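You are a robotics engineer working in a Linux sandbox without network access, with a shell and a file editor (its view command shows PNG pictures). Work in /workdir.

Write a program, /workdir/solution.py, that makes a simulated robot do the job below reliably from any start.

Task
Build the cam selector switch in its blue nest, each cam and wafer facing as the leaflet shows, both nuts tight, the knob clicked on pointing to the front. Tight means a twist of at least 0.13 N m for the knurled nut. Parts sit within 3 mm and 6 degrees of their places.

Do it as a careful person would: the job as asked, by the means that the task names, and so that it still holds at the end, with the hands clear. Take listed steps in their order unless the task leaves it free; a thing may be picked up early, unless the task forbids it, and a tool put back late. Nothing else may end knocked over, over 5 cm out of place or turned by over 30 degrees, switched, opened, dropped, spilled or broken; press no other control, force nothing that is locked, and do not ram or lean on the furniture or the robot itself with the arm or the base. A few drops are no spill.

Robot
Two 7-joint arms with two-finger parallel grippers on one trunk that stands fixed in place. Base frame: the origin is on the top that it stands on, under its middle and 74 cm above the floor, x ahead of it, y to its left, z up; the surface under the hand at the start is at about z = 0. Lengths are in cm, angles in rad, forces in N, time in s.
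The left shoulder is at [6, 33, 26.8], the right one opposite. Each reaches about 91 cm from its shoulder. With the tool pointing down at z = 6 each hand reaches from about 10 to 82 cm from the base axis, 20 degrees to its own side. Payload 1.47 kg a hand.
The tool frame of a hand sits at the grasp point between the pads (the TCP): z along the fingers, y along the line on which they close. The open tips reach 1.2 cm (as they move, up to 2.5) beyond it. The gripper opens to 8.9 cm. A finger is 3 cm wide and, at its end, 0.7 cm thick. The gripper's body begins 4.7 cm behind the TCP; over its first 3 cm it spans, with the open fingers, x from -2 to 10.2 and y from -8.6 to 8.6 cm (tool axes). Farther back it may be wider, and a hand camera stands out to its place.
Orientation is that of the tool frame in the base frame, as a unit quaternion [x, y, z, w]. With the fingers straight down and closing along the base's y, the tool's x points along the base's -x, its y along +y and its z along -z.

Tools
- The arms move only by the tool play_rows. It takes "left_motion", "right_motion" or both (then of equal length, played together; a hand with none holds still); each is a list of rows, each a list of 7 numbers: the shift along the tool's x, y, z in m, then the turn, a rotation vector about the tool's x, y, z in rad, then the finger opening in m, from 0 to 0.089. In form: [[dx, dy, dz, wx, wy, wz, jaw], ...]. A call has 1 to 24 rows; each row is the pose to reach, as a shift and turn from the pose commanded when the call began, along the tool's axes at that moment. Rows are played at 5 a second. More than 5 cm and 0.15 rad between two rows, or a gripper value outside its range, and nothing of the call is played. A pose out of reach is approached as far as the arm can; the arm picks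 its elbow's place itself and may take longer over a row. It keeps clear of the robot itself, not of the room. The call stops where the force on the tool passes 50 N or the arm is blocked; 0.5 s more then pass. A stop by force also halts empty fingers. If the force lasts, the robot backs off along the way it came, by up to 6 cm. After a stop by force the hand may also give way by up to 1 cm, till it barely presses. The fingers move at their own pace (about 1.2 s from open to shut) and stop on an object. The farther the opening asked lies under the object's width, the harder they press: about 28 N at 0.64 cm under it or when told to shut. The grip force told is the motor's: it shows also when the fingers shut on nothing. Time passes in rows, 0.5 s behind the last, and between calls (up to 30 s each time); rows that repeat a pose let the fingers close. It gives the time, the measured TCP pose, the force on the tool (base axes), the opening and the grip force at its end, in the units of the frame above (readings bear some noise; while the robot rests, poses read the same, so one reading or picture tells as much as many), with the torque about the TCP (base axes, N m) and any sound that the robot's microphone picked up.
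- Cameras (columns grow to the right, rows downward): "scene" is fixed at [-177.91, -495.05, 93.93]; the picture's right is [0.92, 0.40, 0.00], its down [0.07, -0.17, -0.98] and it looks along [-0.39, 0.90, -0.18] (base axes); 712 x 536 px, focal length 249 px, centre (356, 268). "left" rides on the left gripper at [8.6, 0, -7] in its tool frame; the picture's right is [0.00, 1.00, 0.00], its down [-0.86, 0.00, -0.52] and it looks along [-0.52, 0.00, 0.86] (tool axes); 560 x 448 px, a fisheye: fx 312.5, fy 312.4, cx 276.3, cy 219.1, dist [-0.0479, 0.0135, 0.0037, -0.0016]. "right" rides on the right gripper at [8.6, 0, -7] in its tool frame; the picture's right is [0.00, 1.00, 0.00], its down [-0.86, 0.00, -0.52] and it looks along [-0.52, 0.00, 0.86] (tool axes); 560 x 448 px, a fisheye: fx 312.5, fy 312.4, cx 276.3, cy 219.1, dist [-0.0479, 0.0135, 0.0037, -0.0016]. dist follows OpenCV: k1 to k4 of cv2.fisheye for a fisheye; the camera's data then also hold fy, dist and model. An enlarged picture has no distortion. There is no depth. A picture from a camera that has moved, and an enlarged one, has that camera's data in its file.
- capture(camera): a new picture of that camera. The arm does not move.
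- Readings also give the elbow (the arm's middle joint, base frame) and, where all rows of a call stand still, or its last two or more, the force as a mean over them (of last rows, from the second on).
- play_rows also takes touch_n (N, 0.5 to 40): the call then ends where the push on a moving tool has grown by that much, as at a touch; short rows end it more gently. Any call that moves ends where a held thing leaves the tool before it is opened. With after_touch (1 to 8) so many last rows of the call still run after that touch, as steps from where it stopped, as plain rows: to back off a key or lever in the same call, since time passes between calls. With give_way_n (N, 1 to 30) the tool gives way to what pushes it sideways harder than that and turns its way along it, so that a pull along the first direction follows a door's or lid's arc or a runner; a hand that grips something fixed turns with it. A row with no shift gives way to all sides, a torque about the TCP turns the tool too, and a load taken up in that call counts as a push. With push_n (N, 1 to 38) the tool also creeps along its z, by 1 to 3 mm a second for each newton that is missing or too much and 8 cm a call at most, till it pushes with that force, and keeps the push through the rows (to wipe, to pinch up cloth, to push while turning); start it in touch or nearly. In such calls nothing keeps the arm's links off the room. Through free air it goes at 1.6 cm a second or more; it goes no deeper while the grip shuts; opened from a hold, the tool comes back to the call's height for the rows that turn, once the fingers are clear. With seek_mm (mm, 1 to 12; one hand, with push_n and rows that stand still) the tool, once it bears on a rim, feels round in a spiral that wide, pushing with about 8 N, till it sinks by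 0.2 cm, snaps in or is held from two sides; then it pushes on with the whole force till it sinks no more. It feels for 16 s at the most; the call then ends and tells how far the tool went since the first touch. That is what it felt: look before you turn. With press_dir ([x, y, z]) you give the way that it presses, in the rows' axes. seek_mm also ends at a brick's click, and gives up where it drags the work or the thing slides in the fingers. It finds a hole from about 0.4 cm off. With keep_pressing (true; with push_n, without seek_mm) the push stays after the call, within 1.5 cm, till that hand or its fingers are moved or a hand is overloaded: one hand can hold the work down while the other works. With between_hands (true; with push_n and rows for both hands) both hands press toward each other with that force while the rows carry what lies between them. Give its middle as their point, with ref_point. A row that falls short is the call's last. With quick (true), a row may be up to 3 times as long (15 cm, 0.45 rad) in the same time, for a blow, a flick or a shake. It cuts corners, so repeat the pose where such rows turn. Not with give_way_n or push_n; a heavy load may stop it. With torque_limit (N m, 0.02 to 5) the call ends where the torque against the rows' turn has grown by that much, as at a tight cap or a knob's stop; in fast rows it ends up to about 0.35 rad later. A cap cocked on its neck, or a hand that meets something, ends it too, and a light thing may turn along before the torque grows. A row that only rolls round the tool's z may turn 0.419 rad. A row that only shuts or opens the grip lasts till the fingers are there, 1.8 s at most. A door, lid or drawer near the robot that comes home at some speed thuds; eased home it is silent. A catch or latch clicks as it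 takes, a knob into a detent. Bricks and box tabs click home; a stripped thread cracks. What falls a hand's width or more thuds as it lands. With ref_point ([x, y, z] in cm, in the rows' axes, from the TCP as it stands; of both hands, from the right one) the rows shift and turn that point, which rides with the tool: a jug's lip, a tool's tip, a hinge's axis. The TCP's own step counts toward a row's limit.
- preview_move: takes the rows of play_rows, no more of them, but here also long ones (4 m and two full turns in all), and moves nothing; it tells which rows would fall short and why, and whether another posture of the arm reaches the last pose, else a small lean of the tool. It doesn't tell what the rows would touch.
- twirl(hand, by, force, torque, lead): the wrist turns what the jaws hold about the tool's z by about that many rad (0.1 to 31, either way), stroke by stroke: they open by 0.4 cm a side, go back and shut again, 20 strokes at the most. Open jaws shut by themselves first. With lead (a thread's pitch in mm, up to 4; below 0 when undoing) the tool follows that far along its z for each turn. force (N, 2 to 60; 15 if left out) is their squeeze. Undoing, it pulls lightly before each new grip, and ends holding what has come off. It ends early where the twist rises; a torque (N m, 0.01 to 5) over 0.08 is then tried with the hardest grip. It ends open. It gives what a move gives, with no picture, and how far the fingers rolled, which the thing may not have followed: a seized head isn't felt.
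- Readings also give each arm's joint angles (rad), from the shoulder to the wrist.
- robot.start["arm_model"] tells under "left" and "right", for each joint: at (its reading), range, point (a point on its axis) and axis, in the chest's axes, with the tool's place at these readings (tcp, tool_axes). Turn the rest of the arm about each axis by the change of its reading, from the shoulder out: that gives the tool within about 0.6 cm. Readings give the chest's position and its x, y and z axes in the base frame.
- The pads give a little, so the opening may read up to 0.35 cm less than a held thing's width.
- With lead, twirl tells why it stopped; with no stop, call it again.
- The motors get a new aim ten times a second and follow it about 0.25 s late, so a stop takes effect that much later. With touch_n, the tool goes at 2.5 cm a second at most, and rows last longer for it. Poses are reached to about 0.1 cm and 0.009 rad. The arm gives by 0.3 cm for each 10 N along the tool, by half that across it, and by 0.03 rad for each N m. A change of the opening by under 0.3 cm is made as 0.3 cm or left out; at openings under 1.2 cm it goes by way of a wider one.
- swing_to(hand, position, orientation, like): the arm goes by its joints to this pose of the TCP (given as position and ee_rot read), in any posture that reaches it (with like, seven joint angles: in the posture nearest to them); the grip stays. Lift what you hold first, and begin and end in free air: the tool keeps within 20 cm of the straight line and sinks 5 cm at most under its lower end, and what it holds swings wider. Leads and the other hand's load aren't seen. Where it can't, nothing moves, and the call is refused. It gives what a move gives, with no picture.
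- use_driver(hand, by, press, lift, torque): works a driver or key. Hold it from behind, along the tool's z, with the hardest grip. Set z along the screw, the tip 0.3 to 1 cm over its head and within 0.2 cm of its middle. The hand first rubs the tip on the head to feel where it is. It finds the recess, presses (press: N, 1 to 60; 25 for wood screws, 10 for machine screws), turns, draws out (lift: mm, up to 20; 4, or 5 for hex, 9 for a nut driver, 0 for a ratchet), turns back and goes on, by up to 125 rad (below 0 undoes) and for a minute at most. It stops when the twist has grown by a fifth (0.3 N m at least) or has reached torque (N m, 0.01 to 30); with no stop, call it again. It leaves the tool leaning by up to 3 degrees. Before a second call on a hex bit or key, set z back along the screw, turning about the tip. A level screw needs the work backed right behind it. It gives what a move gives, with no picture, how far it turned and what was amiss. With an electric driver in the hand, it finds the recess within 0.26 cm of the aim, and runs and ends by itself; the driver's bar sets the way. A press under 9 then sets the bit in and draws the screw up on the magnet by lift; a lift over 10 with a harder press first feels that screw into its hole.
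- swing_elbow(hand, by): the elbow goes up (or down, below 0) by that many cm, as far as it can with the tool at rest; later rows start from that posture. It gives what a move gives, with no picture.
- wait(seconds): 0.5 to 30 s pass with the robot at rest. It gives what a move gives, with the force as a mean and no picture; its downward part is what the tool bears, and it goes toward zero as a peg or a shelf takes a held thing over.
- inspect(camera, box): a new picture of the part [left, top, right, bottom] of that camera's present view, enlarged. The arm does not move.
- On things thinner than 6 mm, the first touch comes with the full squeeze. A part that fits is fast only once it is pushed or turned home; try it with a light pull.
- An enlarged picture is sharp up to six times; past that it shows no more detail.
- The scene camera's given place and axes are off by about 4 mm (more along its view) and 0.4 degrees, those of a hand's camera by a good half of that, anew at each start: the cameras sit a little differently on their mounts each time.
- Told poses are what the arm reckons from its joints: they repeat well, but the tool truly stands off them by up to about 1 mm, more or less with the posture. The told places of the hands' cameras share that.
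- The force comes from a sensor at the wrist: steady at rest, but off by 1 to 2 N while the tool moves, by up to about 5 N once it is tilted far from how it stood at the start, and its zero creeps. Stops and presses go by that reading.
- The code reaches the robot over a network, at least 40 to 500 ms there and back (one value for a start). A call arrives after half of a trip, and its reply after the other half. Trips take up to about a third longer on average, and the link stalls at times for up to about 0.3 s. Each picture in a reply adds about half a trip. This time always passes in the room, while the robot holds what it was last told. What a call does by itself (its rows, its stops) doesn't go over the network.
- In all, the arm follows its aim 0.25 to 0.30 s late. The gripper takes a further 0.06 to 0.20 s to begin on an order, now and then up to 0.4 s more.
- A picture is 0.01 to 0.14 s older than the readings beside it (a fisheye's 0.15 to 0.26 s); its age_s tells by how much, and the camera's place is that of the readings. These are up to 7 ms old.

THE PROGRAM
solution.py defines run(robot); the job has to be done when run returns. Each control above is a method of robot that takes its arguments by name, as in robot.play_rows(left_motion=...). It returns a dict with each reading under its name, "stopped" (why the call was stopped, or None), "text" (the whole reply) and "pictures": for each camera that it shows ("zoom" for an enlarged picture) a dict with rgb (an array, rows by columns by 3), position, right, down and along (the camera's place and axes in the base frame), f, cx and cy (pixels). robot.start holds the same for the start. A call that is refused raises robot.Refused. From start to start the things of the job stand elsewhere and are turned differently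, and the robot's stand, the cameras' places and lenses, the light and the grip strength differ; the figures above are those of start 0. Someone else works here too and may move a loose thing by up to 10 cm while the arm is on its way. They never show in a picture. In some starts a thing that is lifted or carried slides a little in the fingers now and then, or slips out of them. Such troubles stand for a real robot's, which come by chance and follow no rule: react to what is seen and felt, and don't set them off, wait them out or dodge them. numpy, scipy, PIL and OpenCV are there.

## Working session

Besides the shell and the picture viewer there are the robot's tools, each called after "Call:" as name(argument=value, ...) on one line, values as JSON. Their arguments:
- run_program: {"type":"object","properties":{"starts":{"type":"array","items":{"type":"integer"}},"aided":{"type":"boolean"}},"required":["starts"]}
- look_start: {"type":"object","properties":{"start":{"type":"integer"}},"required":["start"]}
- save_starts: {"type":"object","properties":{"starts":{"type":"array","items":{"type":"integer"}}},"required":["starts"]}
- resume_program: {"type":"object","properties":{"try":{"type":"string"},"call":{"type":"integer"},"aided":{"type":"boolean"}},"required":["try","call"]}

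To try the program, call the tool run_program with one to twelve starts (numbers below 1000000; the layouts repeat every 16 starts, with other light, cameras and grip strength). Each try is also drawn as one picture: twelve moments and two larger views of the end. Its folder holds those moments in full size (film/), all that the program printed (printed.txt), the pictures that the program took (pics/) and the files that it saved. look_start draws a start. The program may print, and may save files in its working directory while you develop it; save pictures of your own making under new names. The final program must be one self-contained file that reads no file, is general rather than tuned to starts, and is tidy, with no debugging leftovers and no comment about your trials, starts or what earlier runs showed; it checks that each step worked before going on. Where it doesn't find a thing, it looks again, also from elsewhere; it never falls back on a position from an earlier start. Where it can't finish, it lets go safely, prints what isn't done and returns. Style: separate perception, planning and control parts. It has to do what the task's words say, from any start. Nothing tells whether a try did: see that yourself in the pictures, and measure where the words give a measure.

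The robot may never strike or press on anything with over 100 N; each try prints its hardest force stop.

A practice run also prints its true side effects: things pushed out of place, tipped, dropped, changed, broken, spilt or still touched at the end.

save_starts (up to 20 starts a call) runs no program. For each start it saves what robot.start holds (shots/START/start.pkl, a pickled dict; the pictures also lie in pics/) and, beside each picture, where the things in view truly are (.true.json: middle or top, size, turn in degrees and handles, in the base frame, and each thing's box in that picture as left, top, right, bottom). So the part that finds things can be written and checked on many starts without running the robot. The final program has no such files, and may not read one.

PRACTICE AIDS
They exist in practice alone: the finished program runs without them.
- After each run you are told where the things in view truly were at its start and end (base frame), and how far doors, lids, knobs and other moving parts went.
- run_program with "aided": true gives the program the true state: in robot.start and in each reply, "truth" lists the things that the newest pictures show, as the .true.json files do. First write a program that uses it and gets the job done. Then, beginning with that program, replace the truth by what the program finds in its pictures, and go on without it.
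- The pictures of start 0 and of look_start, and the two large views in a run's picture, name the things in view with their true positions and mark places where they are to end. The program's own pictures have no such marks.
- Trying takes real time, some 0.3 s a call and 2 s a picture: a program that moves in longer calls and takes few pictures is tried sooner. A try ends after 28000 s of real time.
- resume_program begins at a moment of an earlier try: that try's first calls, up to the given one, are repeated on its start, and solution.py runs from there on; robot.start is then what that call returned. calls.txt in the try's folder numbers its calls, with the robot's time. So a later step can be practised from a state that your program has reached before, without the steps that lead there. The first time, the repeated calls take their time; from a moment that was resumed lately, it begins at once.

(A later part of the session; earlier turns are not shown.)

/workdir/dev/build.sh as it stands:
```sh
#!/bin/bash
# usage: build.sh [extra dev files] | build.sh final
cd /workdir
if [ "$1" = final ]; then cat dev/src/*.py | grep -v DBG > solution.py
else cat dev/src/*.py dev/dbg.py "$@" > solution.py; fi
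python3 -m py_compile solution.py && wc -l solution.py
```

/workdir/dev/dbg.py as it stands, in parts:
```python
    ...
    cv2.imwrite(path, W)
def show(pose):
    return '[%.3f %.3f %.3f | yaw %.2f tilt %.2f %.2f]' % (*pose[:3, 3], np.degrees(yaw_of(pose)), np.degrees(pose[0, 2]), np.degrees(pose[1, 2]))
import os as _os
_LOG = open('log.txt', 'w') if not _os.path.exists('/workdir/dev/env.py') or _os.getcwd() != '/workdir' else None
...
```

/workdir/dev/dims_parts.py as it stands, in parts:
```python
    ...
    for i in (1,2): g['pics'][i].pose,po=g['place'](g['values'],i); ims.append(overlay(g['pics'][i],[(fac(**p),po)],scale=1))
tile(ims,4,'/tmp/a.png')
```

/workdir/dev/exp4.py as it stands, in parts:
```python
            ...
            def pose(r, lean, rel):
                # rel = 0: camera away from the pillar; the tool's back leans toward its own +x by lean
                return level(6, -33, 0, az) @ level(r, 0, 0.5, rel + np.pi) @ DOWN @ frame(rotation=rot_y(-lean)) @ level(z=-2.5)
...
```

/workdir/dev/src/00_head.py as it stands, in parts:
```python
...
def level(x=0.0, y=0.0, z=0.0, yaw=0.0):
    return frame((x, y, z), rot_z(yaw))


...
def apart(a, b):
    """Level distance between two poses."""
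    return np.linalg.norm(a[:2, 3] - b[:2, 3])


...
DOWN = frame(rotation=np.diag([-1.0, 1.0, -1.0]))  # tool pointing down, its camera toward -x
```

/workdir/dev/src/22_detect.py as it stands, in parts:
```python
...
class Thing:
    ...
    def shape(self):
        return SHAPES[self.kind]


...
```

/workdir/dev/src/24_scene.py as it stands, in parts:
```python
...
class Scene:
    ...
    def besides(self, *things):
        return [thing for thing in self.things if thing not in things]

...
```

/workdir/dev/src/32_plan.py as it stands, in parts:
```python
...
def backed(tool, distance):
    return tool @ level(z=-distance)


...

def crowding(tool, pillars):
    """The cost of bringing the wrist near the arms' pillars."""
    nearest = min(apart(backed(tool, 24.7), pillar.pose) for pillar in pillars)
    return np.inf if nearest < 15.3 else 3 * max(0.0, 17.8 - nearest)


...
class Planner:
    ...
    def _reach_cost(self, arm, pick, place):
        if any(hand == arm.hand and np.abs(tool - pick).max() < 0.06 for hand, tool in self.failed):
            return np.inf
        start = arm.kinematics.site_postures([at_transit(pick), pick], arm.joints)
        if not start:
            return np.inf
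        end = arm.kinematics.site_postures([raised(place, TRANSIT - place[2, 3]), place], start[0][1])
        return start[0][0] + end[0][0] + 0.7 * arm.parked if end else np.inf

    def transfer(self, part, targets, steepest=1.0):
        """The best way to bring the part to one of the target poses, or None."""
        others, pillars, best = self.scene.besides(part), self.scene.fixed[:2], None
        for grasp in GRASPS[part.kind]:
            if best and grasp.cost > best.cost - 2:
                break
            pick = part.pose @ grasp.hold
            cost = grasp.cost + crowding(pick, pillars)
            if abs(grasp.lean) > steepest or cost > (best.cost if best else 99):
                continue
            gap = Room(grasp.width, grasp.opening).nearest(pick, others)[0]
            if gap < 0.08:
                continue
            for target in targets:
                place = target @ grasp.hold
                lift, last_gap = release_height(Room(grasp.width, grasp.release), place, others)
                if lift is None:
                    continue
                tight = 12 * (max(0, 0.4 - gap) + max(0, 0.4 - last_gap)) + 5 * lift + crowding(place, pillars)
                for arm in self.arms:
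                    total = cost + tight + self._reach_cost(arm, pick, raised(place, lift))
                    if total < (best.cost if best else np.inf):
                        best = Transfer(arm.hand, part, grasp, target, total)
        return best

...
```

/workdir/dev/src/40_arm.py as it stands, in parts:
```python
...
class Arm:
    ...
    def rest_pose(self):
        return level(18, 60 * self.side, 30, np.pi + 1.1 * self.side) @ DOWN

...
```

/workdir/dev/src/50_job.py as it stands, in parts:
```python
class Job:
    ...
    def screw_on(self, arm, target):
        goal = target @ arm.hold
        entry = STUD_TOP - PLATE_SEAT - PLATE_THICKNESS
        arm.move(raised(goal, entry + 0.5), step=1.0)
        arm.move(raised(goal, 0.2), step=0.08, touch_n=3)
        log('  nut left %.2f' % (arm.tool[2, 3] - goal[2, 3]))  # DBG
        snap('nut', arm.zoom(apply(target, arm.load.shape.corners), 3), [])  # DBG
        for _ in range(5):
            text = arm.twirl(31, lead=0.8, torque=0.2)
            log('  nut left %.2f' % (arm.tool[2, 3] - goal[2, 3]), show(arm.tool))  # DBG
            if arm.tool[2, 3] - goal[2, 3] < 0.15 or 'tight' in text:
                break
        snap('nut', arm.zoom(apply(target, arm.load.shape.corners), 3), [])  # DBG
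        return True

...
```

```bash
cd /workdir; sed 's/  */ /g' runs/014_start0/log.txt | awk '/calibrated right/{f=1} f' | cut -c1-210 | grep -v candidate | head -120
```

```text
calibrated right [ 0.171 -0.018 -0.233 0.002 0.002 0. ] [30.513 -3.003 0.000 | yaw -90.08 tilt 0.00 0.00] 0.95
 r t 68.5 [30.640 -3.040 20.060 | yaw 126.87 tilt 0.18 0.18] miss [-0.037 -0.089 -0.06 ] F [ 0.4 -0.2 0. ] gap 8.87 
 swing [-1.147 -0.635 -0.005 2.394 -0.003 1.382 -0.05 ] off 0.01
 r t 71.4 [17.960 -59.980 29.990 | yaw 0.00 tilt -0.06 -0.10] miss [-0.036 0.027 0.01 ] F [ 0.1 0.1 -0.1] gap 8.87 
 swing [ 0.511 -0.668 0.119 2.295 0.074 1.511 0.6 ] off 0.01
 l t 74.1 [27.930 14.980 34.050 | yaw -90.00 tilt -0.11 -0.11] miss [-0.07 0.02 -0.05] F [0.1 0.1 0.5] gap 8.87 
 swing [ 0.306 -0.087 0.655 2.232 0.064 0.98 -0.05 ] off 0.03
 l t 75.7 [30.520 -3.010 18.940 | yaw 90.00 tilt -0.10 0.31] miss [ 0.01 -0.002 0.06 ] F [0. 0.5 0.4] gap 8.87 
 l t 76.6 [30.490 -3.020 18.960 | yaw 0.00 tilt 0.00 -0.00] miss [0.001 0.029 0.04 ] F [0. 0.3 0.4] gap 8.87 
 l t 77.4 [30.490 -3.020 18.960 | yaw 0.00 tilt 0.00 -0.00] miss [0.001 0.029 0.04 ] F [0. 0.3 0.2] gap 8.87 
 swing [ 0.335 -0.086 0.627 2.234 0.059 0.977 -1.6 ] off 0.09
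 l t 80.1 [30.480 -3.060 18.970 | yaw 90.00 tilt -0.07 -0.14] miss [ 0.06 -0.028 0.03 ] F [0.3 0.3 0.5] gap 8.87 
 l t 81.0 [30.480 -3.060 18.970 | yaw 90.00 tilt -0.07 -0.14] miss [ 0.06 -0.028 0.03 ] F [0.2 0.3 0.7] gap 8.87 
 swing [ 0.419 -0.082 0.545 2.234 0.052 0.976 1.6 ] off 0.14
 l t 85.5 [30.510 -3.000 18.960 | yaw 0.00 tilt -0.04 0.11] miss [-0.001 -0.004 0.04 ] F [0.4 0.1 0.4] gap 8.87 
 l t 86.3 [30.500 -3.000 18.950 | yaw 0.00 tilt -0.04 0.11] miss [-0.008 -0.01 0.05 ] F [0.5 0. 0.4] gap 8.87 
 l t 87.9 [30.480 -3.020 8.050 | yaw 0.00 tilt -0.04 0.11] miss [-0.036 -0.007 -0.05 ] F [0.1 0.1 0.5] gap 8.87 
 l t 88.8 [30.480 -3.000 8.020 | yaw 0.00 tilt -0.04 0.11] miss [-0.024 -0.023 -0.02 ] F [-0.1 0.3 0.3] gap 8.87 
 swing [ 0.312 0.164 0.66 2.356 -0.164 0.663 -1.6 ] off 0.03
 l t 93.5 [30.510 -3.030 8.020 | yaw 180.00 tilt 0.03 -0.11] miss [ 0.014 -0.023 -0.02 ] F [0.5 0. 0.3] gap 8.87 
 l t 94.3 [30.520 -3.030 8.030 | yaw 180.00 tilt 0.03 -0.11] miss [ 0.005 -0.027 -0.03 ] F [0.5 0.2 0.2] gap 8.87 
calibrated left [ 0.132 -0.156 -0.162 0.002 -0.003 -0.002] [30.519 -2.999 0.000 | yaw -90.17 tilt 0.00 0.00] 0.9428035630567276
PICK base left [14.757 -2.527 -0.082 | yaw -31.24 tilt 0.00 0.00] hold [0.000 0.000 10.067 | yaw 180.00 tilt 0.00 0.00] cost 1.7
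 l t 106.5 [30.510 -2.960 20.020 | yaw -126.87 tilt 0.16 -0.20] miss [-0.016 0.04 -0.02 ] F [0.2 0.3 0.5] gap 8.87 
 swing [ 0.888 -0.347 0.413 2.444 0.161 1.023 0.65 ] off 0.01
 l t 110.0 [14.790 -2.520 19.970 | yaw 126.87 tilt 0.19 -0.17] miss [ 0.025 -0.024 0.03 ] F [0.3 0.3 0.4] gap 8.87 
 l t 111.8 [14.740 -2.510 13.480 | yaw 126.87 tilt 0.19 -0.17] miss [-0.023 -0.006 0.005] F [0.2 0.3 0.2] gap 1.96 
 lying [14.693 -2.586 0.020 | yaw -31.04 tilt 0.00 0.00] share 0.94
 snap s001_pick
 l t 113.0 [14.640 -2.580 12.540 | yaw 180.00 tilt 0.11 -0.03] miss [-0.049 0.022 0.047] F [-0.2 0.2 0.7] gap 1.96 
 l t 115.4 [14.700 -2.580 10.070 | yaw 180.00 tilt 0.11 -0.03] miss [ 0.003 -0.009 0.017] F [0.1 0.2 0.3] gap 1.96 
 l t 117.2 [14.700 -2.570 10.060 | yaw 180.00 tilt 0.11 -0.03] miss [-0.002 -0.017 0.027] F [0. 0.8 0.7] gap 0.59 
 l t 118.4 [14.690 -2.580 11.590 | yaw 180.00 tilt 0.11 -0.03] miss [-0.006 -0.004 -0.003] F [ 0.1 0.1 -1.5] gap 0.59 
 l t 119.6 [14.660 -2.530 20.020 | yaw 180.00 tilt 0.11 -0.03] miss [-0.057 -0.031 -0.02 ] F [ 0.3 0.1 -1.2] gap 0.59 
 swing [ 0.946 -0.082 0.026 2.217 0.003 1.005 -0.6 ] off 0.07
 l t 121.8 [30.550 -2.950 19.960 | yaw 73.74 tilt -0.08 -0.57] miss [-0.047 -0.031 0.04 ] F [ 0.4 0.2 -1.5] gap 0.59 
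 l t 123.6 [30.500 -2.970 13.940 | yaw -53.13 tilt -0.24 -0.08] miss [-0.027 0.019 -0. ] F [ 0.3 0.3 -1.7] gap 0.59 
 held share 0.96 change [-0.031 0.001 -0.052 0. 0.003 0. ] dev [0.007 0.015 0.019 0.002 0.001 0.002]
 anchor [30.492 -2.985 0.029 | yaw -90.13 tilt -0.01 0.12] share 0.92 dev [0.012 0.009 0.025 0.003 0.004 0.001]
 snap s002_over
 lift 0.0
 l t 124.8 [30.510 -2.950 13.110 | yaw 102.68 tilt 0.08 -0.73] miss [-0.004 -0.019 -0.089] F [ 0. 0.5 -1.5] gap 0.59 
 l t 127.8 [30.520 -2.930 11.860 | yaw 90.00 tilt 0.00 -0.65] miss [-0.027 -0.029 0.061] F [ 0.3 0. -1.5] gap 0.59 
 l t 128.8 [30.470 -2.930 11.280 | yaw 90.00 tilt 0.00 -0.65] miss [-0.028 0.021 0.041] F [ 0. 0.2 -1.1] gap 0.59 
 left -0.04 side [-0.021 0.028 -0. ]
 l t 130.2 [30.500 -2.920 11.270 | yaw 90.00 tilt 0.00 -0.65] miss [-0.038 -0.009 0.051] F [0.3 0.3 0.4] gap 1.6 
 l t 131.2 [30.470 -2.930 15.270 | yaw 90.00 tilt 0.00 -0.65] miss [-0.028 0.021 0.051] F [0.3 0.3 0.3] gap 1.6 
 l t 133.4 [30.470 -2.950 15.370 | yaw 90.00 tilt 0.00 -0.65] miss [-0.007 0.021 -0.049] F [0.4 0.3 0.5] gap 8.87 
 seated share 0.97 [-0.077 0.03 -0.061 0.001 0.005 -0.002]
 snap s003_seat
PICK red cam left [31.608 -17.855 -0.004 | yaw 25.12 tilt 0.00 0.00] hold [0.000 0.000 2.894 | yaw 30.00 tilt 0.00 0.00] cost 4.8
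 l t 137.2 [30.450 -2.880 19.940 | yaw 90.00 tilt 0.00 -0.65] miss [-0.045 0.039 0.06 ] F [0.4 0.2 0.8] gap 8.87 
 swing [ 1.021 0.356 0.099 1.662 -0.038 1.126 -1.05 ] off 0.0
 l t 139.4 [31.650 -17.770 20.110 | yaw 0.00 tilt 0.10 0.05] miss [-0.093 0.014 -0.11 ] F [0.2 0.3 0.3] gap 8.87 
 l t 142.3 [31.580 -17.930 6.370 | yaw 90.00 tilt 0.05 0.15] miss [ 0.078 -0.02 0.02 ] F [0.2 0.3 0.5] gap 3.28 
 lying [31.623 -17.858 -0.032 | yaw 26.02 tilt 0.00 0.00] share 1.00
 snap s004_pick
 l t 143.4 [31.560 -17.870 5.370 | yaw 90.00 tilt 0.05 0.15] miss [ 0.045 0.046 -0.008] F [0.3 0.4 0.7] gap 3.28 
 l t 145.9 [31.620 -17.860 2.860 | yaw 90.00 tilt 0.05 0.15] miss [0.003 0.001 0.002] F [0.3 0.1 0.6] gap 3.28 
 l t 147.5 [31.630 -17.860 2.860 | yaw 90.00 tilt 0.05 0.15] miss [-0.003 -0.007 0.002] F [0.1 0.2 0.7] gap 2.28 
 l t 148.7 [31.630 -17.820 4.370 | yaw 126.87 tilt -0.01 0.26] miss [-0.036 0.015 -0.008] F [0.2 0.2 0.9] gap 2.28 
 l t 150.5 [31.660 -17.840 19.960 | yaw 126.87 tilt -0.01 0.26] miss [-0.036 -0.021 0.04 ] F [-0.1 0.4 0.2] gap 2.28 
 swing [ 0.516 -0.093 0.444 2.218 0.051 1.007 1.45 ] off 0.01
 l t 154.1 [30.520 -2.930 19.960 | yaw -90.00 tilt -0.08 -0.14] miss [-0.011 0.021 0.04 ] F [0.1 0.1 0.3] gap 2.28 
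 l t 155.6 [30.450 -2.940 15.760 | yaw -90.00 tilt -0.08 -0.14] miss [-0.077 -0.005 0.001] F [0. 0.8 0.1] gap 2.28 
 held share 1.00 change [ 0.039 0.028 -0.044 0. 0.002 0.003] dev [0.023 0.014 0.028 0.007 0.006 0.009]
 anchor [30.500 -2.945 1.205 | yaw -90.18 tilt -0.16 -0.12] share 0.94 dev [0.011 0.006 0.017 0.001 0.001 0.001]
 snap s005_over
 lift 0.0
 l t 156.8 [30.510 -3.000 14.850 | yaw -90.00 tilt -0.08 -0.14] miss [-0.023 0.047 -0.009] F [-0.1 0.1 0.4] gap 2.28 
 l t 159.6 [30.500 -2.960 13.710 | yaw -90.00 tilt -0.08 -0.14] miss [-0.015 0.008 0.032] F [-0.1 0.3 0.6] gap 2.28 
 l t 164.8 [30.550 -2.960 7.020 | yaw -90.00 tilt -0.08 -0.14] miss [ 0.005 0.036 -0.039] F [0.2 0.2 0.5] gap 2.28 
 left 0.04 side [ 0.022 -0.029 -0. ]
 l t 166.2 [30.540 -2.950 7.020 | yaw -90.00 tilt -0.08 -0.14] miss [ 0.001 0.022 -0.038] F [-0.1 0.2 0.4] gap 2.75 
 l t 167.5 [30.490 -2.880 14.910 | yaw -90.00 tilt -0.08 -0.14] miss [-0.008 -0.063 -0.01 ] F [-0.2 0.6 0.4] gap 2.75 
 l t 169.5 [30.490 -2.950 14.920 | yaw -90.00 tilt -0.08 -0.14] miss [-0.042 -0.002 -0.02 ] F [-0.2 0.6 0.7] gap 8.87 
 seated share 1.00 [-0.016 0.003 -0.075 0.001 -0.003 -0.002]
 snap s006_seat
PICK wafer left [42.119 20.781 -0.173 | yaw -60.95 tilt 0.00 0.00] hold [0.000 0.000 2.683 | yaw 0.00 tilt 0.00 0.00] cost 5.9
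 l t 171.5 [30.550 -2.890 20.040 | yaw -53.13 tilt -0.05 -0.25] miss [ 0.033 -0.03 -0.04 ] F [0.5 0.3 0.4] gap 8.87 
 swing [ 0.104 -0.27 0.211 2.398 0.066 1.008 2.35 ] off 0.0
 l t 173.3 [42.110 20.790 20.020 | yaw -90.00 tilt 0.04 -0.16] miss [ 0.012 -0.003 -0.02 ] F [-0.2 0.1 0.3] gap 8.87 
 l t 175.5 [42.060 20.790 5.990 | yaw 0.00 tilt 0.10 -0.06] miss [ 0.037 -0.047 0.02 ] F [0.5 0.2 0.4] gap 5.88 
 lying [42.078 20.745 -0.062 | yaw -60.55 tilt 0.00 0.00] share 0.98
 snap s007_pick
 l t 176.6 [42.100 20.770 5.180 | yaw 0.00 tilt 0.10 -0.06] miss [ 0.011 0.031 -0.059] F [0.2 0.6 0.5] gap 5.88 
 l t 179.0 [42.090 20.730 2.610 | yaw 0.00 tilt 0.10 -0.06] miss [-0.019 0.003 0.011] F [0. 0.5 0.7] gap 5.88 
 l t 180.8 [42.090 20.730 2.630 | yaw 0.00 tilt 0.10 -0.06] miss [-0.019 0.003 -0.009] F [-0.2 0.4 1.2] gap 4.88 
 l t 182.1 [42.060 20.760 4.140 | yaw 0.00 tilt 0.10 -0.06] miss [ 0.022 -0.009 -0.019] F [ 0.2 -0.1 0.4] gap 4.88 
 l t 184.1 [42.040 20.760 20.050 | yaw 0.00 tilt 0.10 -0.06] miss [ 0.032 -0.026 -0.05 ] F [-0.1 0.1 0.3] gap 4.88 
 swing [ 1.034 -0.084 -0.058 2.218 -0.01 1.005 2.55 ] off 0.05
 l t 186.0 [30.420 -3.010 20.000 | yaw 143.13 tilt 0.32 0.16] miss [-0.034 -0.064 -0. ] F [0.3 0.5 0.2] gap 4.88 
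 l t 187.6 [30.460 -2.940 15.580 | yaw 126.87 tilt 0.24 0.08] miss [ 0.036 -0.025 0.017] F [0.2 0.2 0.2] gap 4.88 
 held share 0.99 change [ 0.022 0.003 0.01 0. -0.003 -0.001] dev [0.004 0.009 0.011 0.002 0.003 0.001]
 anchor [30.536 -2.947 1.197 | yaw -90.19 tilt -0.01 -0.16] share 0.98 dev [0.008 0.022 0.034 0.004 0.001 0.002]
 snap s008_over
 lift 0.1
 l t 189.1 [30.580 -2.940 12.870 | yaw 126.87 tilt 0.24 0.08] miss [0.044 0.047 0.009] F [0.4 0.6 0. ] gap 4.88 
 l t 192.0 [30.500 -3.000 11.860 | yaw 112.62 tilt 0.41 0.08] miss [-0.019 -0.033 -0.081] F [0.2 0.1 0.1] gap 4.88 
 l t 196.0 [30.550 -3.000 6.830 | yaw 143.13 tilt 0.32 0.16] miss [-0.033 0.016 -0.011] F [0.5 0.2 0.6] gap 4.88 
 left 0.11 side [ 0.016 -0.033 -0. ]
 l t 197.6 [30.540 -3.000 6.830 | yaw 143.13 tilt 0.32 0.16] miss [-0.033 0.006 -0.011] F [0.3 0. 0.8] gap 5.41 
 l t 198.8 [30.490 -2.940 14.980 | yaw 112.62 tilt 0.41 0.08] miss [ 0.027 -0.044 -0.08 ] F [0.1 0.3 0.3] gap 5.41 
 l t 200.7 [30.510 -2.970 14.970 | yaw -126.87 tilt 0.16 0.49] miss [-0.003 -0.024 -0.07 ] F [0.3 0.5 0.5] gap 8.87 
 seated share 1.00 [-0.022 0.013 0.075 -0.003 0.002 -0.002]
 snap s009_seat
PICK yellow cam right [34.777 -32.278 0.056 | yaw -47.02 tilt 0.00 0.00] hold [0.000 0.000 2.895 | yaw 172.50 tilt 0.00 0.00] cost 3.4
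 l t 202.1 [30.480 -3.010 20.070 | yaw -126.87 tilt 0.16 0.49] miss [-0.022 -0.05 -0.07 ] F [0.1 0.4 0.3] gap 8.87 
 swing [ 0.612 -0.662 0.05 2.296 0.031 1.507 0.65 ] off 0.01
 l t 205.1 [28.000 15.000 34.020 | yaw 90.00 tilt -0.11 0.11] miss [ 0. 0. -0.02] F [0.2 0.5 0.4] gap 8.87 
 swing [-1.044 -0.638 -0.082 2.394 -0.049 1.384 -0. ] off 0.03
 l t 207.8 [17.980 60.010 29.980 | yaw -126.87 tilt -0.14 -0.22] miss [-0. -0.022 0.02 ] F [0.5 0.3 0.4] gap 8.87 
 swing [-0.024 -0.621 0.045 2.673 0.029 1.089 0.95 ] off 0.01
 r t 210.0 [34.750 -32.220 20.010 | yaw -53.13 tilt -0.21 -0.15] miss [-0.063 -0.011 -0.01 ] F [ 0.4 -0.7 -0.2] gap 8.87 
 r t 212.1 [34.770 -32.300 6.420 | yaw 0.00 tilt -0.05 -0.10] miss [0.014 0.019 0.031] F [ 0.2 -0.2 -0.3] gap 3.28 
 lying [34.749 -32.299 0.010 | yaw -46.18 tilt 0.00 0.00] share 1.00
 snap s010_pick
 r t 213.2 [34.740 -32.250 5.470 | yaw 90.00 tilt 0.05 -0.15] miss [-0.045 -0.022 -0.066] F [ 0.3 -0.2 -0.8] gap 3.28 
 r t 215.6 [34.760 -32.270 2.900 | yaw 180.00 tilt 0.10 -0.05] miss [-0.017 -0.026 0.004] F [ 0.1 -0.7 -0.5] gap 3.28 
 r t 217.2 [34.760 -32.270 2.900 | yaw 90.00 tilt 0.05 -0.15] miss [-0.017 -0.026 0.004] F [ 0. -0.6 -0.6] gap 2.28 
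```

```bash
cd /workdir; sed 's/  */ /g' runs/014_start8/log.txt | awk '/PICK/{f=1} f' | cut -c1-260 | head -16; sed 's/  */ /g' runs/014_start0/log.txt | tail -32 | cut -c1-260 | head -16
```

```text
PICK base left [10.123 -18.056 0.085 | yaw 16.56 tilt 0.00 0.00] hold [0.490 -0.000 10.316 | yaw 180.00 tilt 11.38 -0.00] cost 5.0
 l t 108.2 [25.400 -18.000 19.990 | yaw 180.00 tilt 0.03 -0.23] miss [0.028 0.067 0.01 ] F [ 0.4 0.2 -0.3] gap 8.9 
 swing refused [12.458 -17.361 20.000 | yaw -163.44 tilt -10.91 -3.24] [0.869 0.159 0.522 1.971 0.141 1.016 1.6 ]
 swing [ 0.806 0.259 0.47 1.54 -0.119 1.371 -1.6 ] off 0.02
 l t 109.5 [25.410 -18.090 29.990 | yaw 0.00 tilt 0.00 0.00] miss [ 0.041 -0.023 0.01 ] F [0.5 0.1 0.1] gap 8.9 
 swing refused [12.458 -17.361 20.000 | yaw -163.44 tilt -10.91 -3.24] [0.869 0.159 0.522 1.971 0.141 1.016 1.6 ]
 swing refused [12.458 -17.361 20.000 | yaw -163.44 tilt -10.91 -3.24] [ 1.639 0.145 -0.288 1.966 0.28 1.039 1.5 ]
 swing refused [12.458 -17.361 30.000 | yaw -163.44 tilt -10.91 -3.24] [1.182 0.08 0.181 1.756 0.192 1.296 1.6 ]
 swing refused [12.458 -17.361 20.000 | yaw -163.44 tilt -10.91 -3.24] [ 0.216 0.388 1.271 1.969 -0.203 1.025 1.85 ]
 swing refused [12.458 -17.361 30.000 | yaw -163.44 tilt -10.91 -3.24] [0.328 0.161 1.106 1.759 0.056 1.281 1.7 ]
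 swing refused [12.458 -17.361 20.000 | yaw -163.44 tilt -10.91 -3.24] [ 2.344 0.272 -1.063 1.951 0.493 1.106 1.35 ]
 swing refused [12.458 -17.361 30.000 | yaw -163.44 tilt -10.91 -3.24] [ 1.912 0.094 -0.585 1.753 0.261 1.309 1.55 ]
TROUBLE the left arm did not get to the base
PICK base left [10.123 -18.056 0.085 | yaw 16.56 tilt 0.00 0.00] hold [0.490 0.000 10.316 | yaw 0.00 tilt 11.38 0.00] cost 5.5
 swing refused [12.458 -17.361 20.000 | yaw 16.56 tilt -10.91 -3.24] [ 0.923 0.154 0.465 1.971 0.153 1.018 -1.55 ]
 swing refused [12.458 -17.361 30.000 | yaw 16.56 tilt -10.91 -3.24] [ 0.664 0.103 0.729 1.758 0.136 1.287 -1.5 ]
 swing refused [15.824 18.305 30.000 | yaw -84.65 tilt -0.53 5.70] [-0.614 -0.194 1.885 1.772 0.235 1.223 -0.45 ]
TROUBLE the right arm did not get to the wafer
PICK wafer right [15.642 20.254 -0.062 | yaw -84.65 tilt 0.00 0.00] hold [0.228 -0.000 2.821 | yaw 180.00 tilt 5.72 -0.00] cost 6.6
 swing refused [15.824 18.305 20.000 | yaw 95.35 tilt -0.53 5.70] [ 2.318 0.238 -1.01 1.982 0.287 0.955 2.65 ]
 swing refused [15.824 18.305 30.000 | yaw 95.35 tilt -0.53 5.70] [ 1.949 0.082 -0.604 1.777 0.083 1.203 2.8 ]
 swing refused [15.824 18.305 20.000 | yaw 95.35 tilt -0.53 5.70] [-0.722 -0.288 2.009 1.978 0.359 0.972 2.6 ]
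 swing refused [15.824 18.305 30.000 | yaw 95.35 tilt -0.53 5.70] [-0.513 -0.308 1.716 1.765 0.366 1.256 2.6 ]
 swing refused [15.824 18.305 20.000 | yaw 95.35 tilt -0.53 5.70] [ 1.595 0.135 -0.234 1.989 0.076 0.926 2.8 ]
 swing refused [15.824 18.305 30.000 | yaw 95.35 tilt -0.53 5.70] [1.149 0.07 0.229 1.778 0.013 1.2 2.85 ]
TROUBLE the right arm did not get to the wafer
PICK wafer right [15.642 20.254 -0.062 | yaw -84.65 tilt 0.00 0.00] hold [-0.220 0.000 2.621 | yaw 0.00 tilt 5.72 0.00] cost 6.8
 swing refused [15.785 18.731 20.000 | yaw -84.65 tilt -0.53 5.70] [ 0.958 0.159 0.436 1.973 -0.049 0.929 -0.25 ]
 swing [ 0.7 -0.291 0.147 1.843 0.048 1.576 -0.6 ] off 0.0
 r t 245.9 [30.500 -3.040 40.030 | yaw -118.07 tilt 0.20 0.64] miss [-0.031 -0.028 -0.03 ] F [ 0.4 -0.5 -0.1] gap 8.87 
 swing refused [15.785 18.731 20.000 | yaw -84.65 tilt -0.53 5.70] [ 0.958 0.159 0.436 1.973 -0.049 0.929 -0.25 ]
 swing refused [15.785 18.731 20.000 | yaw -84.65 tilt -0.53 5.70] [ 1.656 0.151 -0.296 1.972 0.091 0.931 -0.35 ]
```

```bash
cd /workdir; cat > dev/sn.py <<'E'
import sys, glob, cv2, numpy as np
# usage: sn.py size cols files...
size, cols = int(sys.argv[1]), int(sys.argv[2]); ims = []
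for f in sys.argv[3:]:
    im = cv2.imread(f); k = size / max(im.shape[:2]); im = cv2.resize(im, None, fx=k, fy=k, interpolation=cv2.INTER_AREA if k < 1 else cv2.INTER_CUBIC)
    cv2.putText(im, '/'.join(f.split('/')[-2:])[4:-4], (4, 14), 0, 0.45, (0, 0, 255), 1); ims.append(im)
h = max(i.shape[0] for i in ims); w = max(i.shape[1] for i in ims)
W = np.zeros((h * ((len(ims) + cols - 1) // cols), w * cols, 3), np.uint8)
for k, i in enumerate(ims): W[k // cols * h:k // cols * h + i.shape[0], k % cols * w:k % cols * w + i.shape[1]] = i
cv2.imwrite('/tmp/a.png', W)
E
python3 dev/sn.py 440 4 runs/014_start0/s00[2-9]*.jpg; python3 -c "
import cv2
im=cv2.imread('/workdir/start0/pics/000_scene.png'); print(im.shape); cv2.imwrite('/tmp/b.png',cv2.resize(im[170:330,380:640],None,fx=4,fy=4,interpolation=cv2.INTER_CUBIC))"
```

```text
(536, 712, 3)
```

View /tmp/a.png

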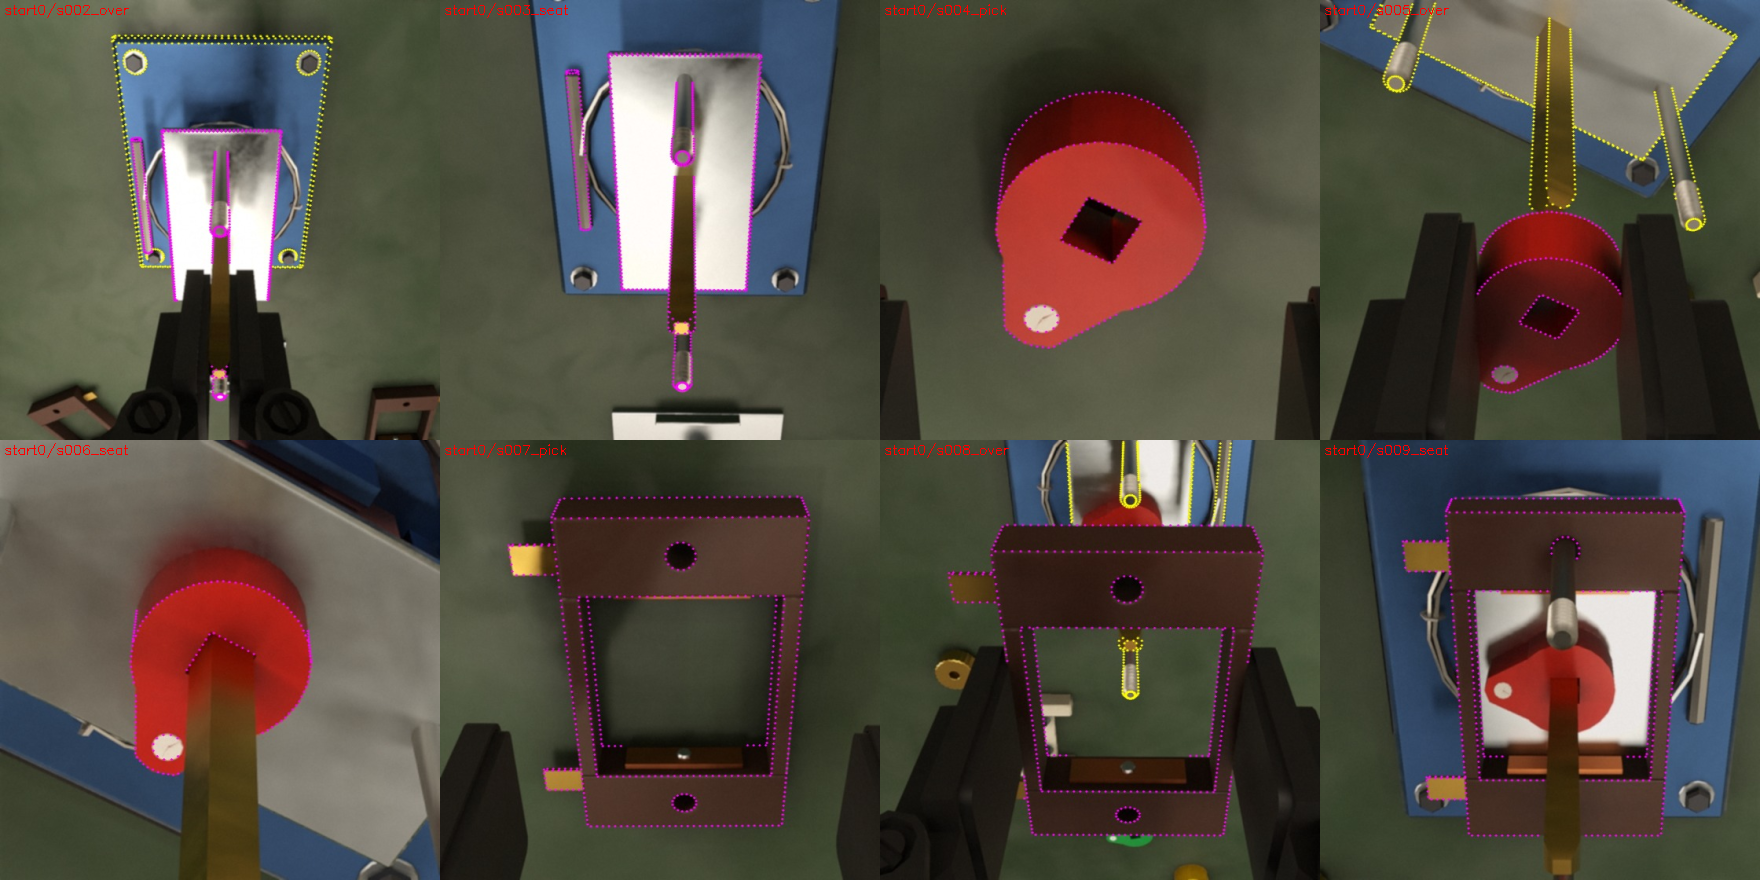

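View /tmp/b.png

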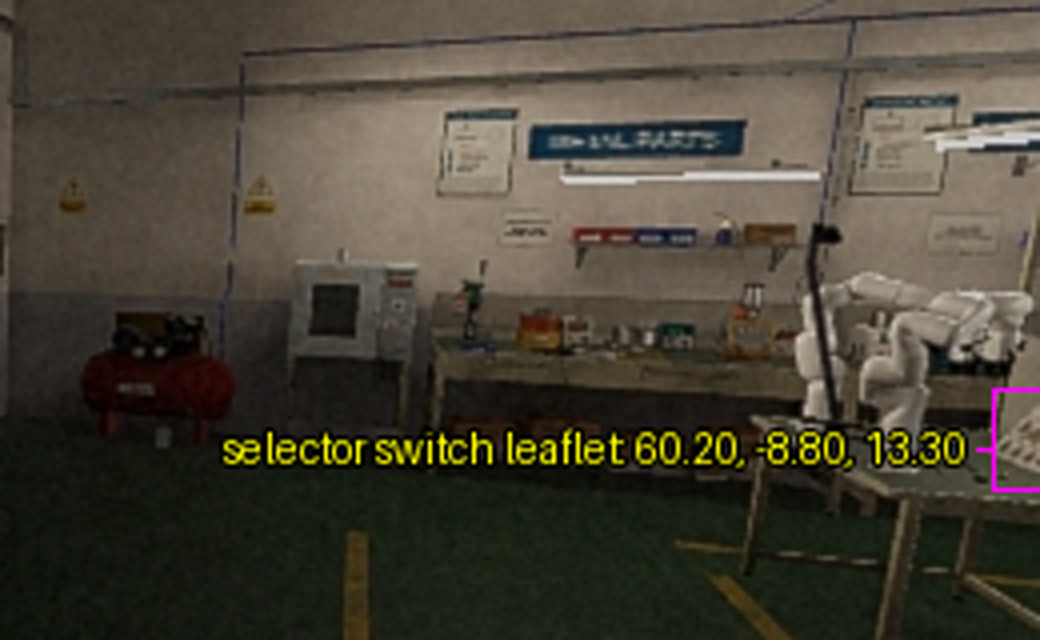

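```bash
cd /workdir; python3 - <<'E'
p='dev/src/40_arm.py'
s=open(p).read()
s=s.replace("return level(18, 60 * self.side, 30, np.pi + 1.1 * self.side) @ DOWN","return level(12, 78 * self.side, 30, np.pi + 1.4 * self.side) @ DOWN")
open(p,'w').write(s)
p='dev/src/32_plan.py'
s=open(p).read()
s=s.replace('''def crowding(tool, pillars):
    """The cost of bringing the wrist near the arms' pillars."""
    nearest = min(apart(backed(tool, 24.7), pillar.pose) for pillar in pillars)
    return np.inf if nearest < 15.3 else 3 * max(0.0, 17.8 - nearest)
''','''def crowding(tool, shoulder, least):
    """The cost of bringing the wrist near an arm's shoulder."""
    distance = np.linalg.norm(backed(tool, 24.7)[:2, 3] - shoulder[:2])
    return np.inf if distance < least else 2 * max(0.0, least + 2.5 - distance)
''')
s=s.replace('''        if any(hand == arm.hand and np.abs(tool - pick).max() < 0.06 for hand, tool in self.failed):
            return np.inf
        start''','''        cost = sum(crowding(tool, other.kinematics.shoulder, 15.3 if other is arm else 18.5)
                   for tool in (pick, place) for other in self.arms)
        for hand, tool in self.failed:
            if hand == arm.hand and apart(tool, pick) < 5:
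                cost += np.inf if np.abs(tool - pick).max() < 0.06 else 4
        cost += 0.7 * arm.parked + 0.05 * max(0.0, -pick[1, 3] * arm.side)
        if cost == np.inf:
            return cost
        start''')
s=s.replace("return start[0][0] + end[0][0] + 0.7 * arm.parked if end else np.inf","return cost + start[0][0] + end[0][0] if end else np.inf")
s=s.replace("others, pillars, best = self.scene.besides(part), self.scene.fixed[:2], None","others, best = self.scene.besides(part), None")
s=s.replace("cost = grasp.cost + crowding(pick, pillars)","cost = grasp.cost + sum(crowding(pick, arm.kinematics.shoulder, 15.3) for arm in self.arms)")
s=s.replace(" + 5 * lift + crowding(place, pillars)"," + 5 * lift")
s=s.replace("total = cost + tight + self._reach_cost","total = grasp.cost + tight + self._reach_cost")
open(p,'w').write(s)
p='dev/src/50_job.py'
s=open(p).read()
s=s.replace("for _ in range(5):\n                try:","for _ in range(8):\n                try:")
open(p,'w').write(s)
p='dev/dbg.py'
s=open(p).read()
s=s.replace("def show(pose):\n","def show(pose):\n    if pose[2, 2] < -0.3: pose = pose @ DOWN\n")
open(p,'w').write(s)
E
dev/build.sh
```

```text
1616 solution.py
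```

Call:
run_program(starts=[0,8,6,9])

```text
start 0: the program ran to its end; ended at 981 s after 396 calls; force stops 0; side effects: none; picture: runs/015_start0/film.png
truly, at the start (base frame, cm): oven thermostat middle [14.8, -2.4, 5.1], turned -31.0 degrees; red switch cam middle [31.9, -17.7, 0.5], turned 26.0 degrees; contact wafer middle [15.1, 20.1, 0.5], turned -85.0 degrees; yellow switch cam middle [35.0, -32.6, 0.5], turned -46.0 degrees; contact wafer middle [41.6, 20.5, 0.5], turned -60.0 degrees; blue switch cam middle [19.3, -32.1, 0.5], turned -85.0 degrees; contact wafer middle [25.4, 42.2, 0.5], turned -139.0 degrees; green switch cam middle [30.4, -26.4, 0.5], turned -168.0 degrees; contact wafer middle [44.8, 40.4, 0.5], turned -109.0 degrees; selector front plate middle [29.9, 13.3, 0.7], turned 180.0 degrees; knurled nut middle [21.5, -13.0, 0.6], turned -128.0 degrees; knurled nut middle [44.2, -19.5, 0.6], turned -96.0 degrees; selector knob middle [25.1, -43.4, 1.0], turned 48.0 degrees; selector switch leaflet middle [60.2, -8.8, 13.3], turned -90.0 degrees
truly, at the end (base frame, cm): oven thermostat middle [30.7, -3.0, 6.3], turned -90.0 degrees; red switch cam middle [30.2, -2.9, 4.6], turned 179.0 degrees; contact wafer middle [30.0, -3.0, 5.7], turned -91.0 degrees; yellow switch cam middle [30.5, -2.6, 5.7], turned 90.0 degrees; contact wafer middle [30.0, -2.9, 4.6], turned -90.0 degrees; blue switch cam middle [30.8, -2.9, 6.7], turned 0.0 degrees; contact wafer middle [30.0, -3.0, 6.8], turned -91.0 degrees; green switch cam middle [30.5, -3.3, 7.8], turned -90.0 degrees; contact wafer middle [30.0, -2.9, 7.9], turned -90.0 degrees; selector front plate middle [30.6, -3.0, 9.2], turned -90.0 degrees; knurled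 nut middle [30.5, 0.3, 9.3], turned -160.0 degrees; knurled nut middle [30.5, -6.3, 9.3], turned -120.0 degrees; selector knob middle [30.5, -3.0, 11.1], turned -88.0 degrees
DBG base seated 138 s
DBG red cam seated 184 s
DBG wafer seated 224 s
DBG yellow cam seated 261 s
Trying again: the right arm did not get to the wafer.
Trying again: the left arm did not get to the wafer.
Trying again: the left arm did not get to the wafer.
Trying again: the right arm did not get to the wafer.
DBG wafer seated 314 s
Trying again: the right arm did not get to the blue cam.
DBG blue cam seated 364 s
Trying again: the left arm did not get to the wafer.
DBG wafer seated 397 s
DBG green cam seated 434 s
DBG wafer seated 466 s
DBG plate seated 503 s
DBG nut seated 710 s
DBG nut seated 916 s
Trying again: the right arm did not get to the knob.
DBG knob seated 975 s

start 8: the program ran to its end; ended at 309 s after 130 calls; force stops 0; side effects: none; picture: runs/015_start8/film.png
truly, at the start (base frame, cm): oven thermostat middle [10.0, -17.9, 5.1], turned 17.0 degrees; red switch cam middle [16.8, -39.0, 0.5], turned -55.0 degrees; contact wafer middle [13.8, 4.6, 0.5], turned -73.0 degrees; yellow switch cam middle [32.9, -40.9, 0.5], turned -22.0 degrees; contact wafer middle [28.5, 6.1, 0.5], turned -130.0 degrees; blue switch cam middle [22.2, -49.8, 0.5], turned -123.0 degrees; contact wafer middle [15.9, 15.2, 0.5], turned 163.0 degrees; green switch cam middle [35.0, -46.0, 0.5], turned 97.0 degrees; contact wafer middle [34.9, 19.9, 0.5], turned -119.0 degrees; selector front plate middle [38.1, -54.3, 0.7], turned -42.0 degrees; knurled nut middle [25.2, -29.0, 0.6], turned -153.0 degrees; knurled nut middle [33.3, -35.7, 0.6], turned -118.0 degrees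; selector knob middle [25.4, -56.4, 1.0], turned -107.0 degrees; selector switch leaflet middle [51.8, -12.8, 13.3], turned -104.0 degrees
truly, at the end (base frame, cm): oven thermostat middle [25.7, -18.0, 6.3], turned -90.0 degrees; red switch cam middle [16.8, -39.0, 0.5], turned -55.0 degrees; contact wafer middle [13.8, 4.6, 0.5], turned -73.0 degrees; yellow switch cam middle [32.9, -40.9, 0.5], turned -22.0 degrees; contact wafer middle [28.5, 6.1, 0.5], turned -130.0 degrees; blue switch cam middle [22.2, -49.8, 0.5], turned -123.0 degrees; contact wafer middle [15.9, 15.2, 0.5], turned 163.0 degrees; green switch cam middle [35.0, -46.0, 0.5], turned 97.0 degrees; contact wafer middle [34.9, 19.9, 0.5], turned -119.0 degrees; selector front plate middle [38.1, -54.3, 0.7], turned -42.0 degrees; knurled nut middle [25.2, -29.0, 0.6], turned -153.0 degrees; knurled nut middle [33.3, -35.7, 0.6], turned -118.0 degrees; selector knob middle [25.4, -56.4, 1.0], turned -107.0 degrees; selector switch leaflet middle [51.8, -12.8, 13.3], turned -104.0 degrees
DBG base seated 149 s
Trying again: the right arm did not get to the red cam.
Trying again: the right arm did not get to the red cam.
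Trying again: the right arm did not get to the red cam.
Trying again: the right arm did not get to the red cam.
Trying again: the left arm did not get to the red cam.
Trying again: the left arm did not get to the red cam.
Trying again: the right arm did not get to the red cam.
Trying again: the left arm did not get to the red cam.
Not finished: the red cam is not built in.

start 6: the program ran to its end; ended at 362 s after 205 calls; force stops 0; side effects: none; picture: runs/015_start6/film.png
truly, at the start (base frame, cm): oven thermostat middle [27.5, 6.0, 5.1], turned -99.0 degrees; red switch cam middle [8.8, -25.2, 0.5], turned -56.0 degrees; contact wafer middle [12.0, 19.9, 0.5], turned -82.0 degrees; yellow switch cam middle [29.0, -41.5, 0.5], turned -95.0 degrees; contact wafer middle [26.2, 20.6, 0.5], turned -94.0 degrees; blue switch cam middle [19.5, -38.0, 0.5], turned -74.0 degrees; contact wafer middle [23.8, 31.4, 0.5], turned -83.0 degrees; green switch cam middle [21.0, -19.1, 0.5], turned -7.0 degrees; contact wafer middle [38.2, 33.7, 0.5], turned -62.0 degrees; selector front plate middle [11.3, -5.8, 0.7], turned 99.0 degrees; knurled nut middle [37.4, -10.1, 0.6], turned -76.0 degrees; knurled nut middle [33.2, -27.3, 0.6], turned -66.0 degrees; selector knob middle [16.2, -47.4, 1.0], turned -109.0 degrees; selector switch leaflet middle [52.7, -5.2, 13.3], turned -85.0 degrees
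truly, at the end (base frame, cm): oven thermostat middle [25.7, -8.0, 6.3], turned -90.0 degrees; contact wafer middle [12.0, 19.9, 0.5], turned -82.0 degrees; yellow switch cam middle [25.1, -8.0, 4.6], turned -180.0 degrees; contact wafer middle [25.0, -8.0, 4.6], turned -90.0 degrees; blue switch cam middle [19.5, -38.0, 0.5], turned -74.0 degrees; contact wafer middle [23.8, 31.4, 0.5], turned -83.0 degrees; green switch cam middle [21.0, -19.1, 0.5], turned -7.0 degrees; contact wafer middle [38.2, 33.7, 0.5], turned -62.0 degrees; selector front plate middle [11.3, -5.8, 0.7], turned 99.0 degrees; knurled nut middle [37.4, -10.1, 0.6], turned -76.0 degrees; knurled nut middle [33.2, -27.3, 0.6], turned -66.0 degrees; selector knob middle [16.2, -47.4, 1.0], turned -109.0 degrees; selector switch leaflet middle [52.7, -5.2, 13.3], turned -85.0 degrees
DBG base seated 146 s
Trying again: the red cam is no longer where it was.
DBG red cam seated 314 s
DBG wafer seated 349 s
Trying again: the yellow cam needs another grasp.
Trying again: the yellow cam is out of reach.
Trying again: the yellow cam is out of reach.
Trying again: the yellow cam is out of reach.
Trying again: the yellow cam is out of reach.
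Trying again: the yellow cam is out of reach.
Trying again: the yellow cam is out of reach.
Trying again: the yellow cam is out of reach.
Not finished: the yellow cam is not built in.

start 9: the program ran to its end; ended at 386 s after 251 calls; force stops 0; side effects: none; picture: runs/015_start9/film.png
truly, at the start (base frame, cm): oven thermostat middle [11.4, -8.5, 5.1], turned 171.0 degrees; red switch cam middle [12.9, -19.9, 0.5], turned -64.0 degrees; contact wafer middle [18.1, 23.8, 0.5], turned -100.0 degrees; yellow switch cam middle [26.9, -39.2, 0.5], turned -42.0 degrees; contact wafer middle [44.2, 26.5, 0.5], turned -45.0 degrees; blue switch cam middle [21.4, -22.4, 0.5], turned -140.0 degrees; contact wafer middle [21.5, 39.3, 0.5], turned -68.0 degrees; green switch cam middle [32.7, -28.8, 0.5], turned 59.0 degrees; contact wafer middle [33.7, 41.3, 0.5], turned -78.0 degrees; selector front plate middle [30.3, -23.4, 1.7], turned -56.0 degrees; knurled nut middle [34.6, -12.4, 0.6], turned -96.0 degrees; selector knob middle [32.9, -45.2, 1.0], turned -142.0 degrees; selector switch leaflet middle [48.4, -8.2, 13.3], turned -86.0 degrees
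truly, at the end (base frame, cm): oven thermostat middle [30.7, -3.1, 6.3], turned -90.0 degrees; red switch cam middle [30.1, -3.1, 4.6], turned 180.0 degrees; contact wafer middle [33.0, 22.6, 0.5], turned -97.0 degrees; yellow switch cam middle [26.9, -39.2, 0.5], turned -42.0 degrees; contact wafer middle [44.2, 26.5, 0.5], turned -45.0 degrees; blue switch cam middle [21.4, -22.4, 0.5], turned -140.0 degrees; contact wafer middle [21.5, 39.3, 0.5], turned -68.0 degrees; contact wafer middle [33.7, 41.3, 0.5], turned -78.0 degrees; selector front plate middle [30.3, -23.4, 1.7], turned -56.0 degrees; selector switch leaflet middle [48.4, -8.2, 13.3], turned -86.0 degrees
DBG slipped base [11.360 -8.180 20.030 | yaw 171.17 tilt -0.01 -0.11] stopped in row 3 (left hand): the held thing left the tool; the commanded pose is now the measured one
Trying again: the base slipped out of the fingers.
DBG base seated 160 s
Trying again: the right arm did not get to the red cam.
DBG red cam seated 222 s
Trying again: the left arm did not get to the nest.
Trying again: the left arm did not get to the nest.
Trying again: the wafer is no longer where it was.
Trying again: the left arm did not get to the nest.
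Trying again: the left arm did not get to the wafer.
Trying again: the right arm did not get to the wafer.
Trying again: the right arm did not get to the wafer.
Trying again: the left arm did not get to the nest.
Not finished: the wafer is not built in.
```

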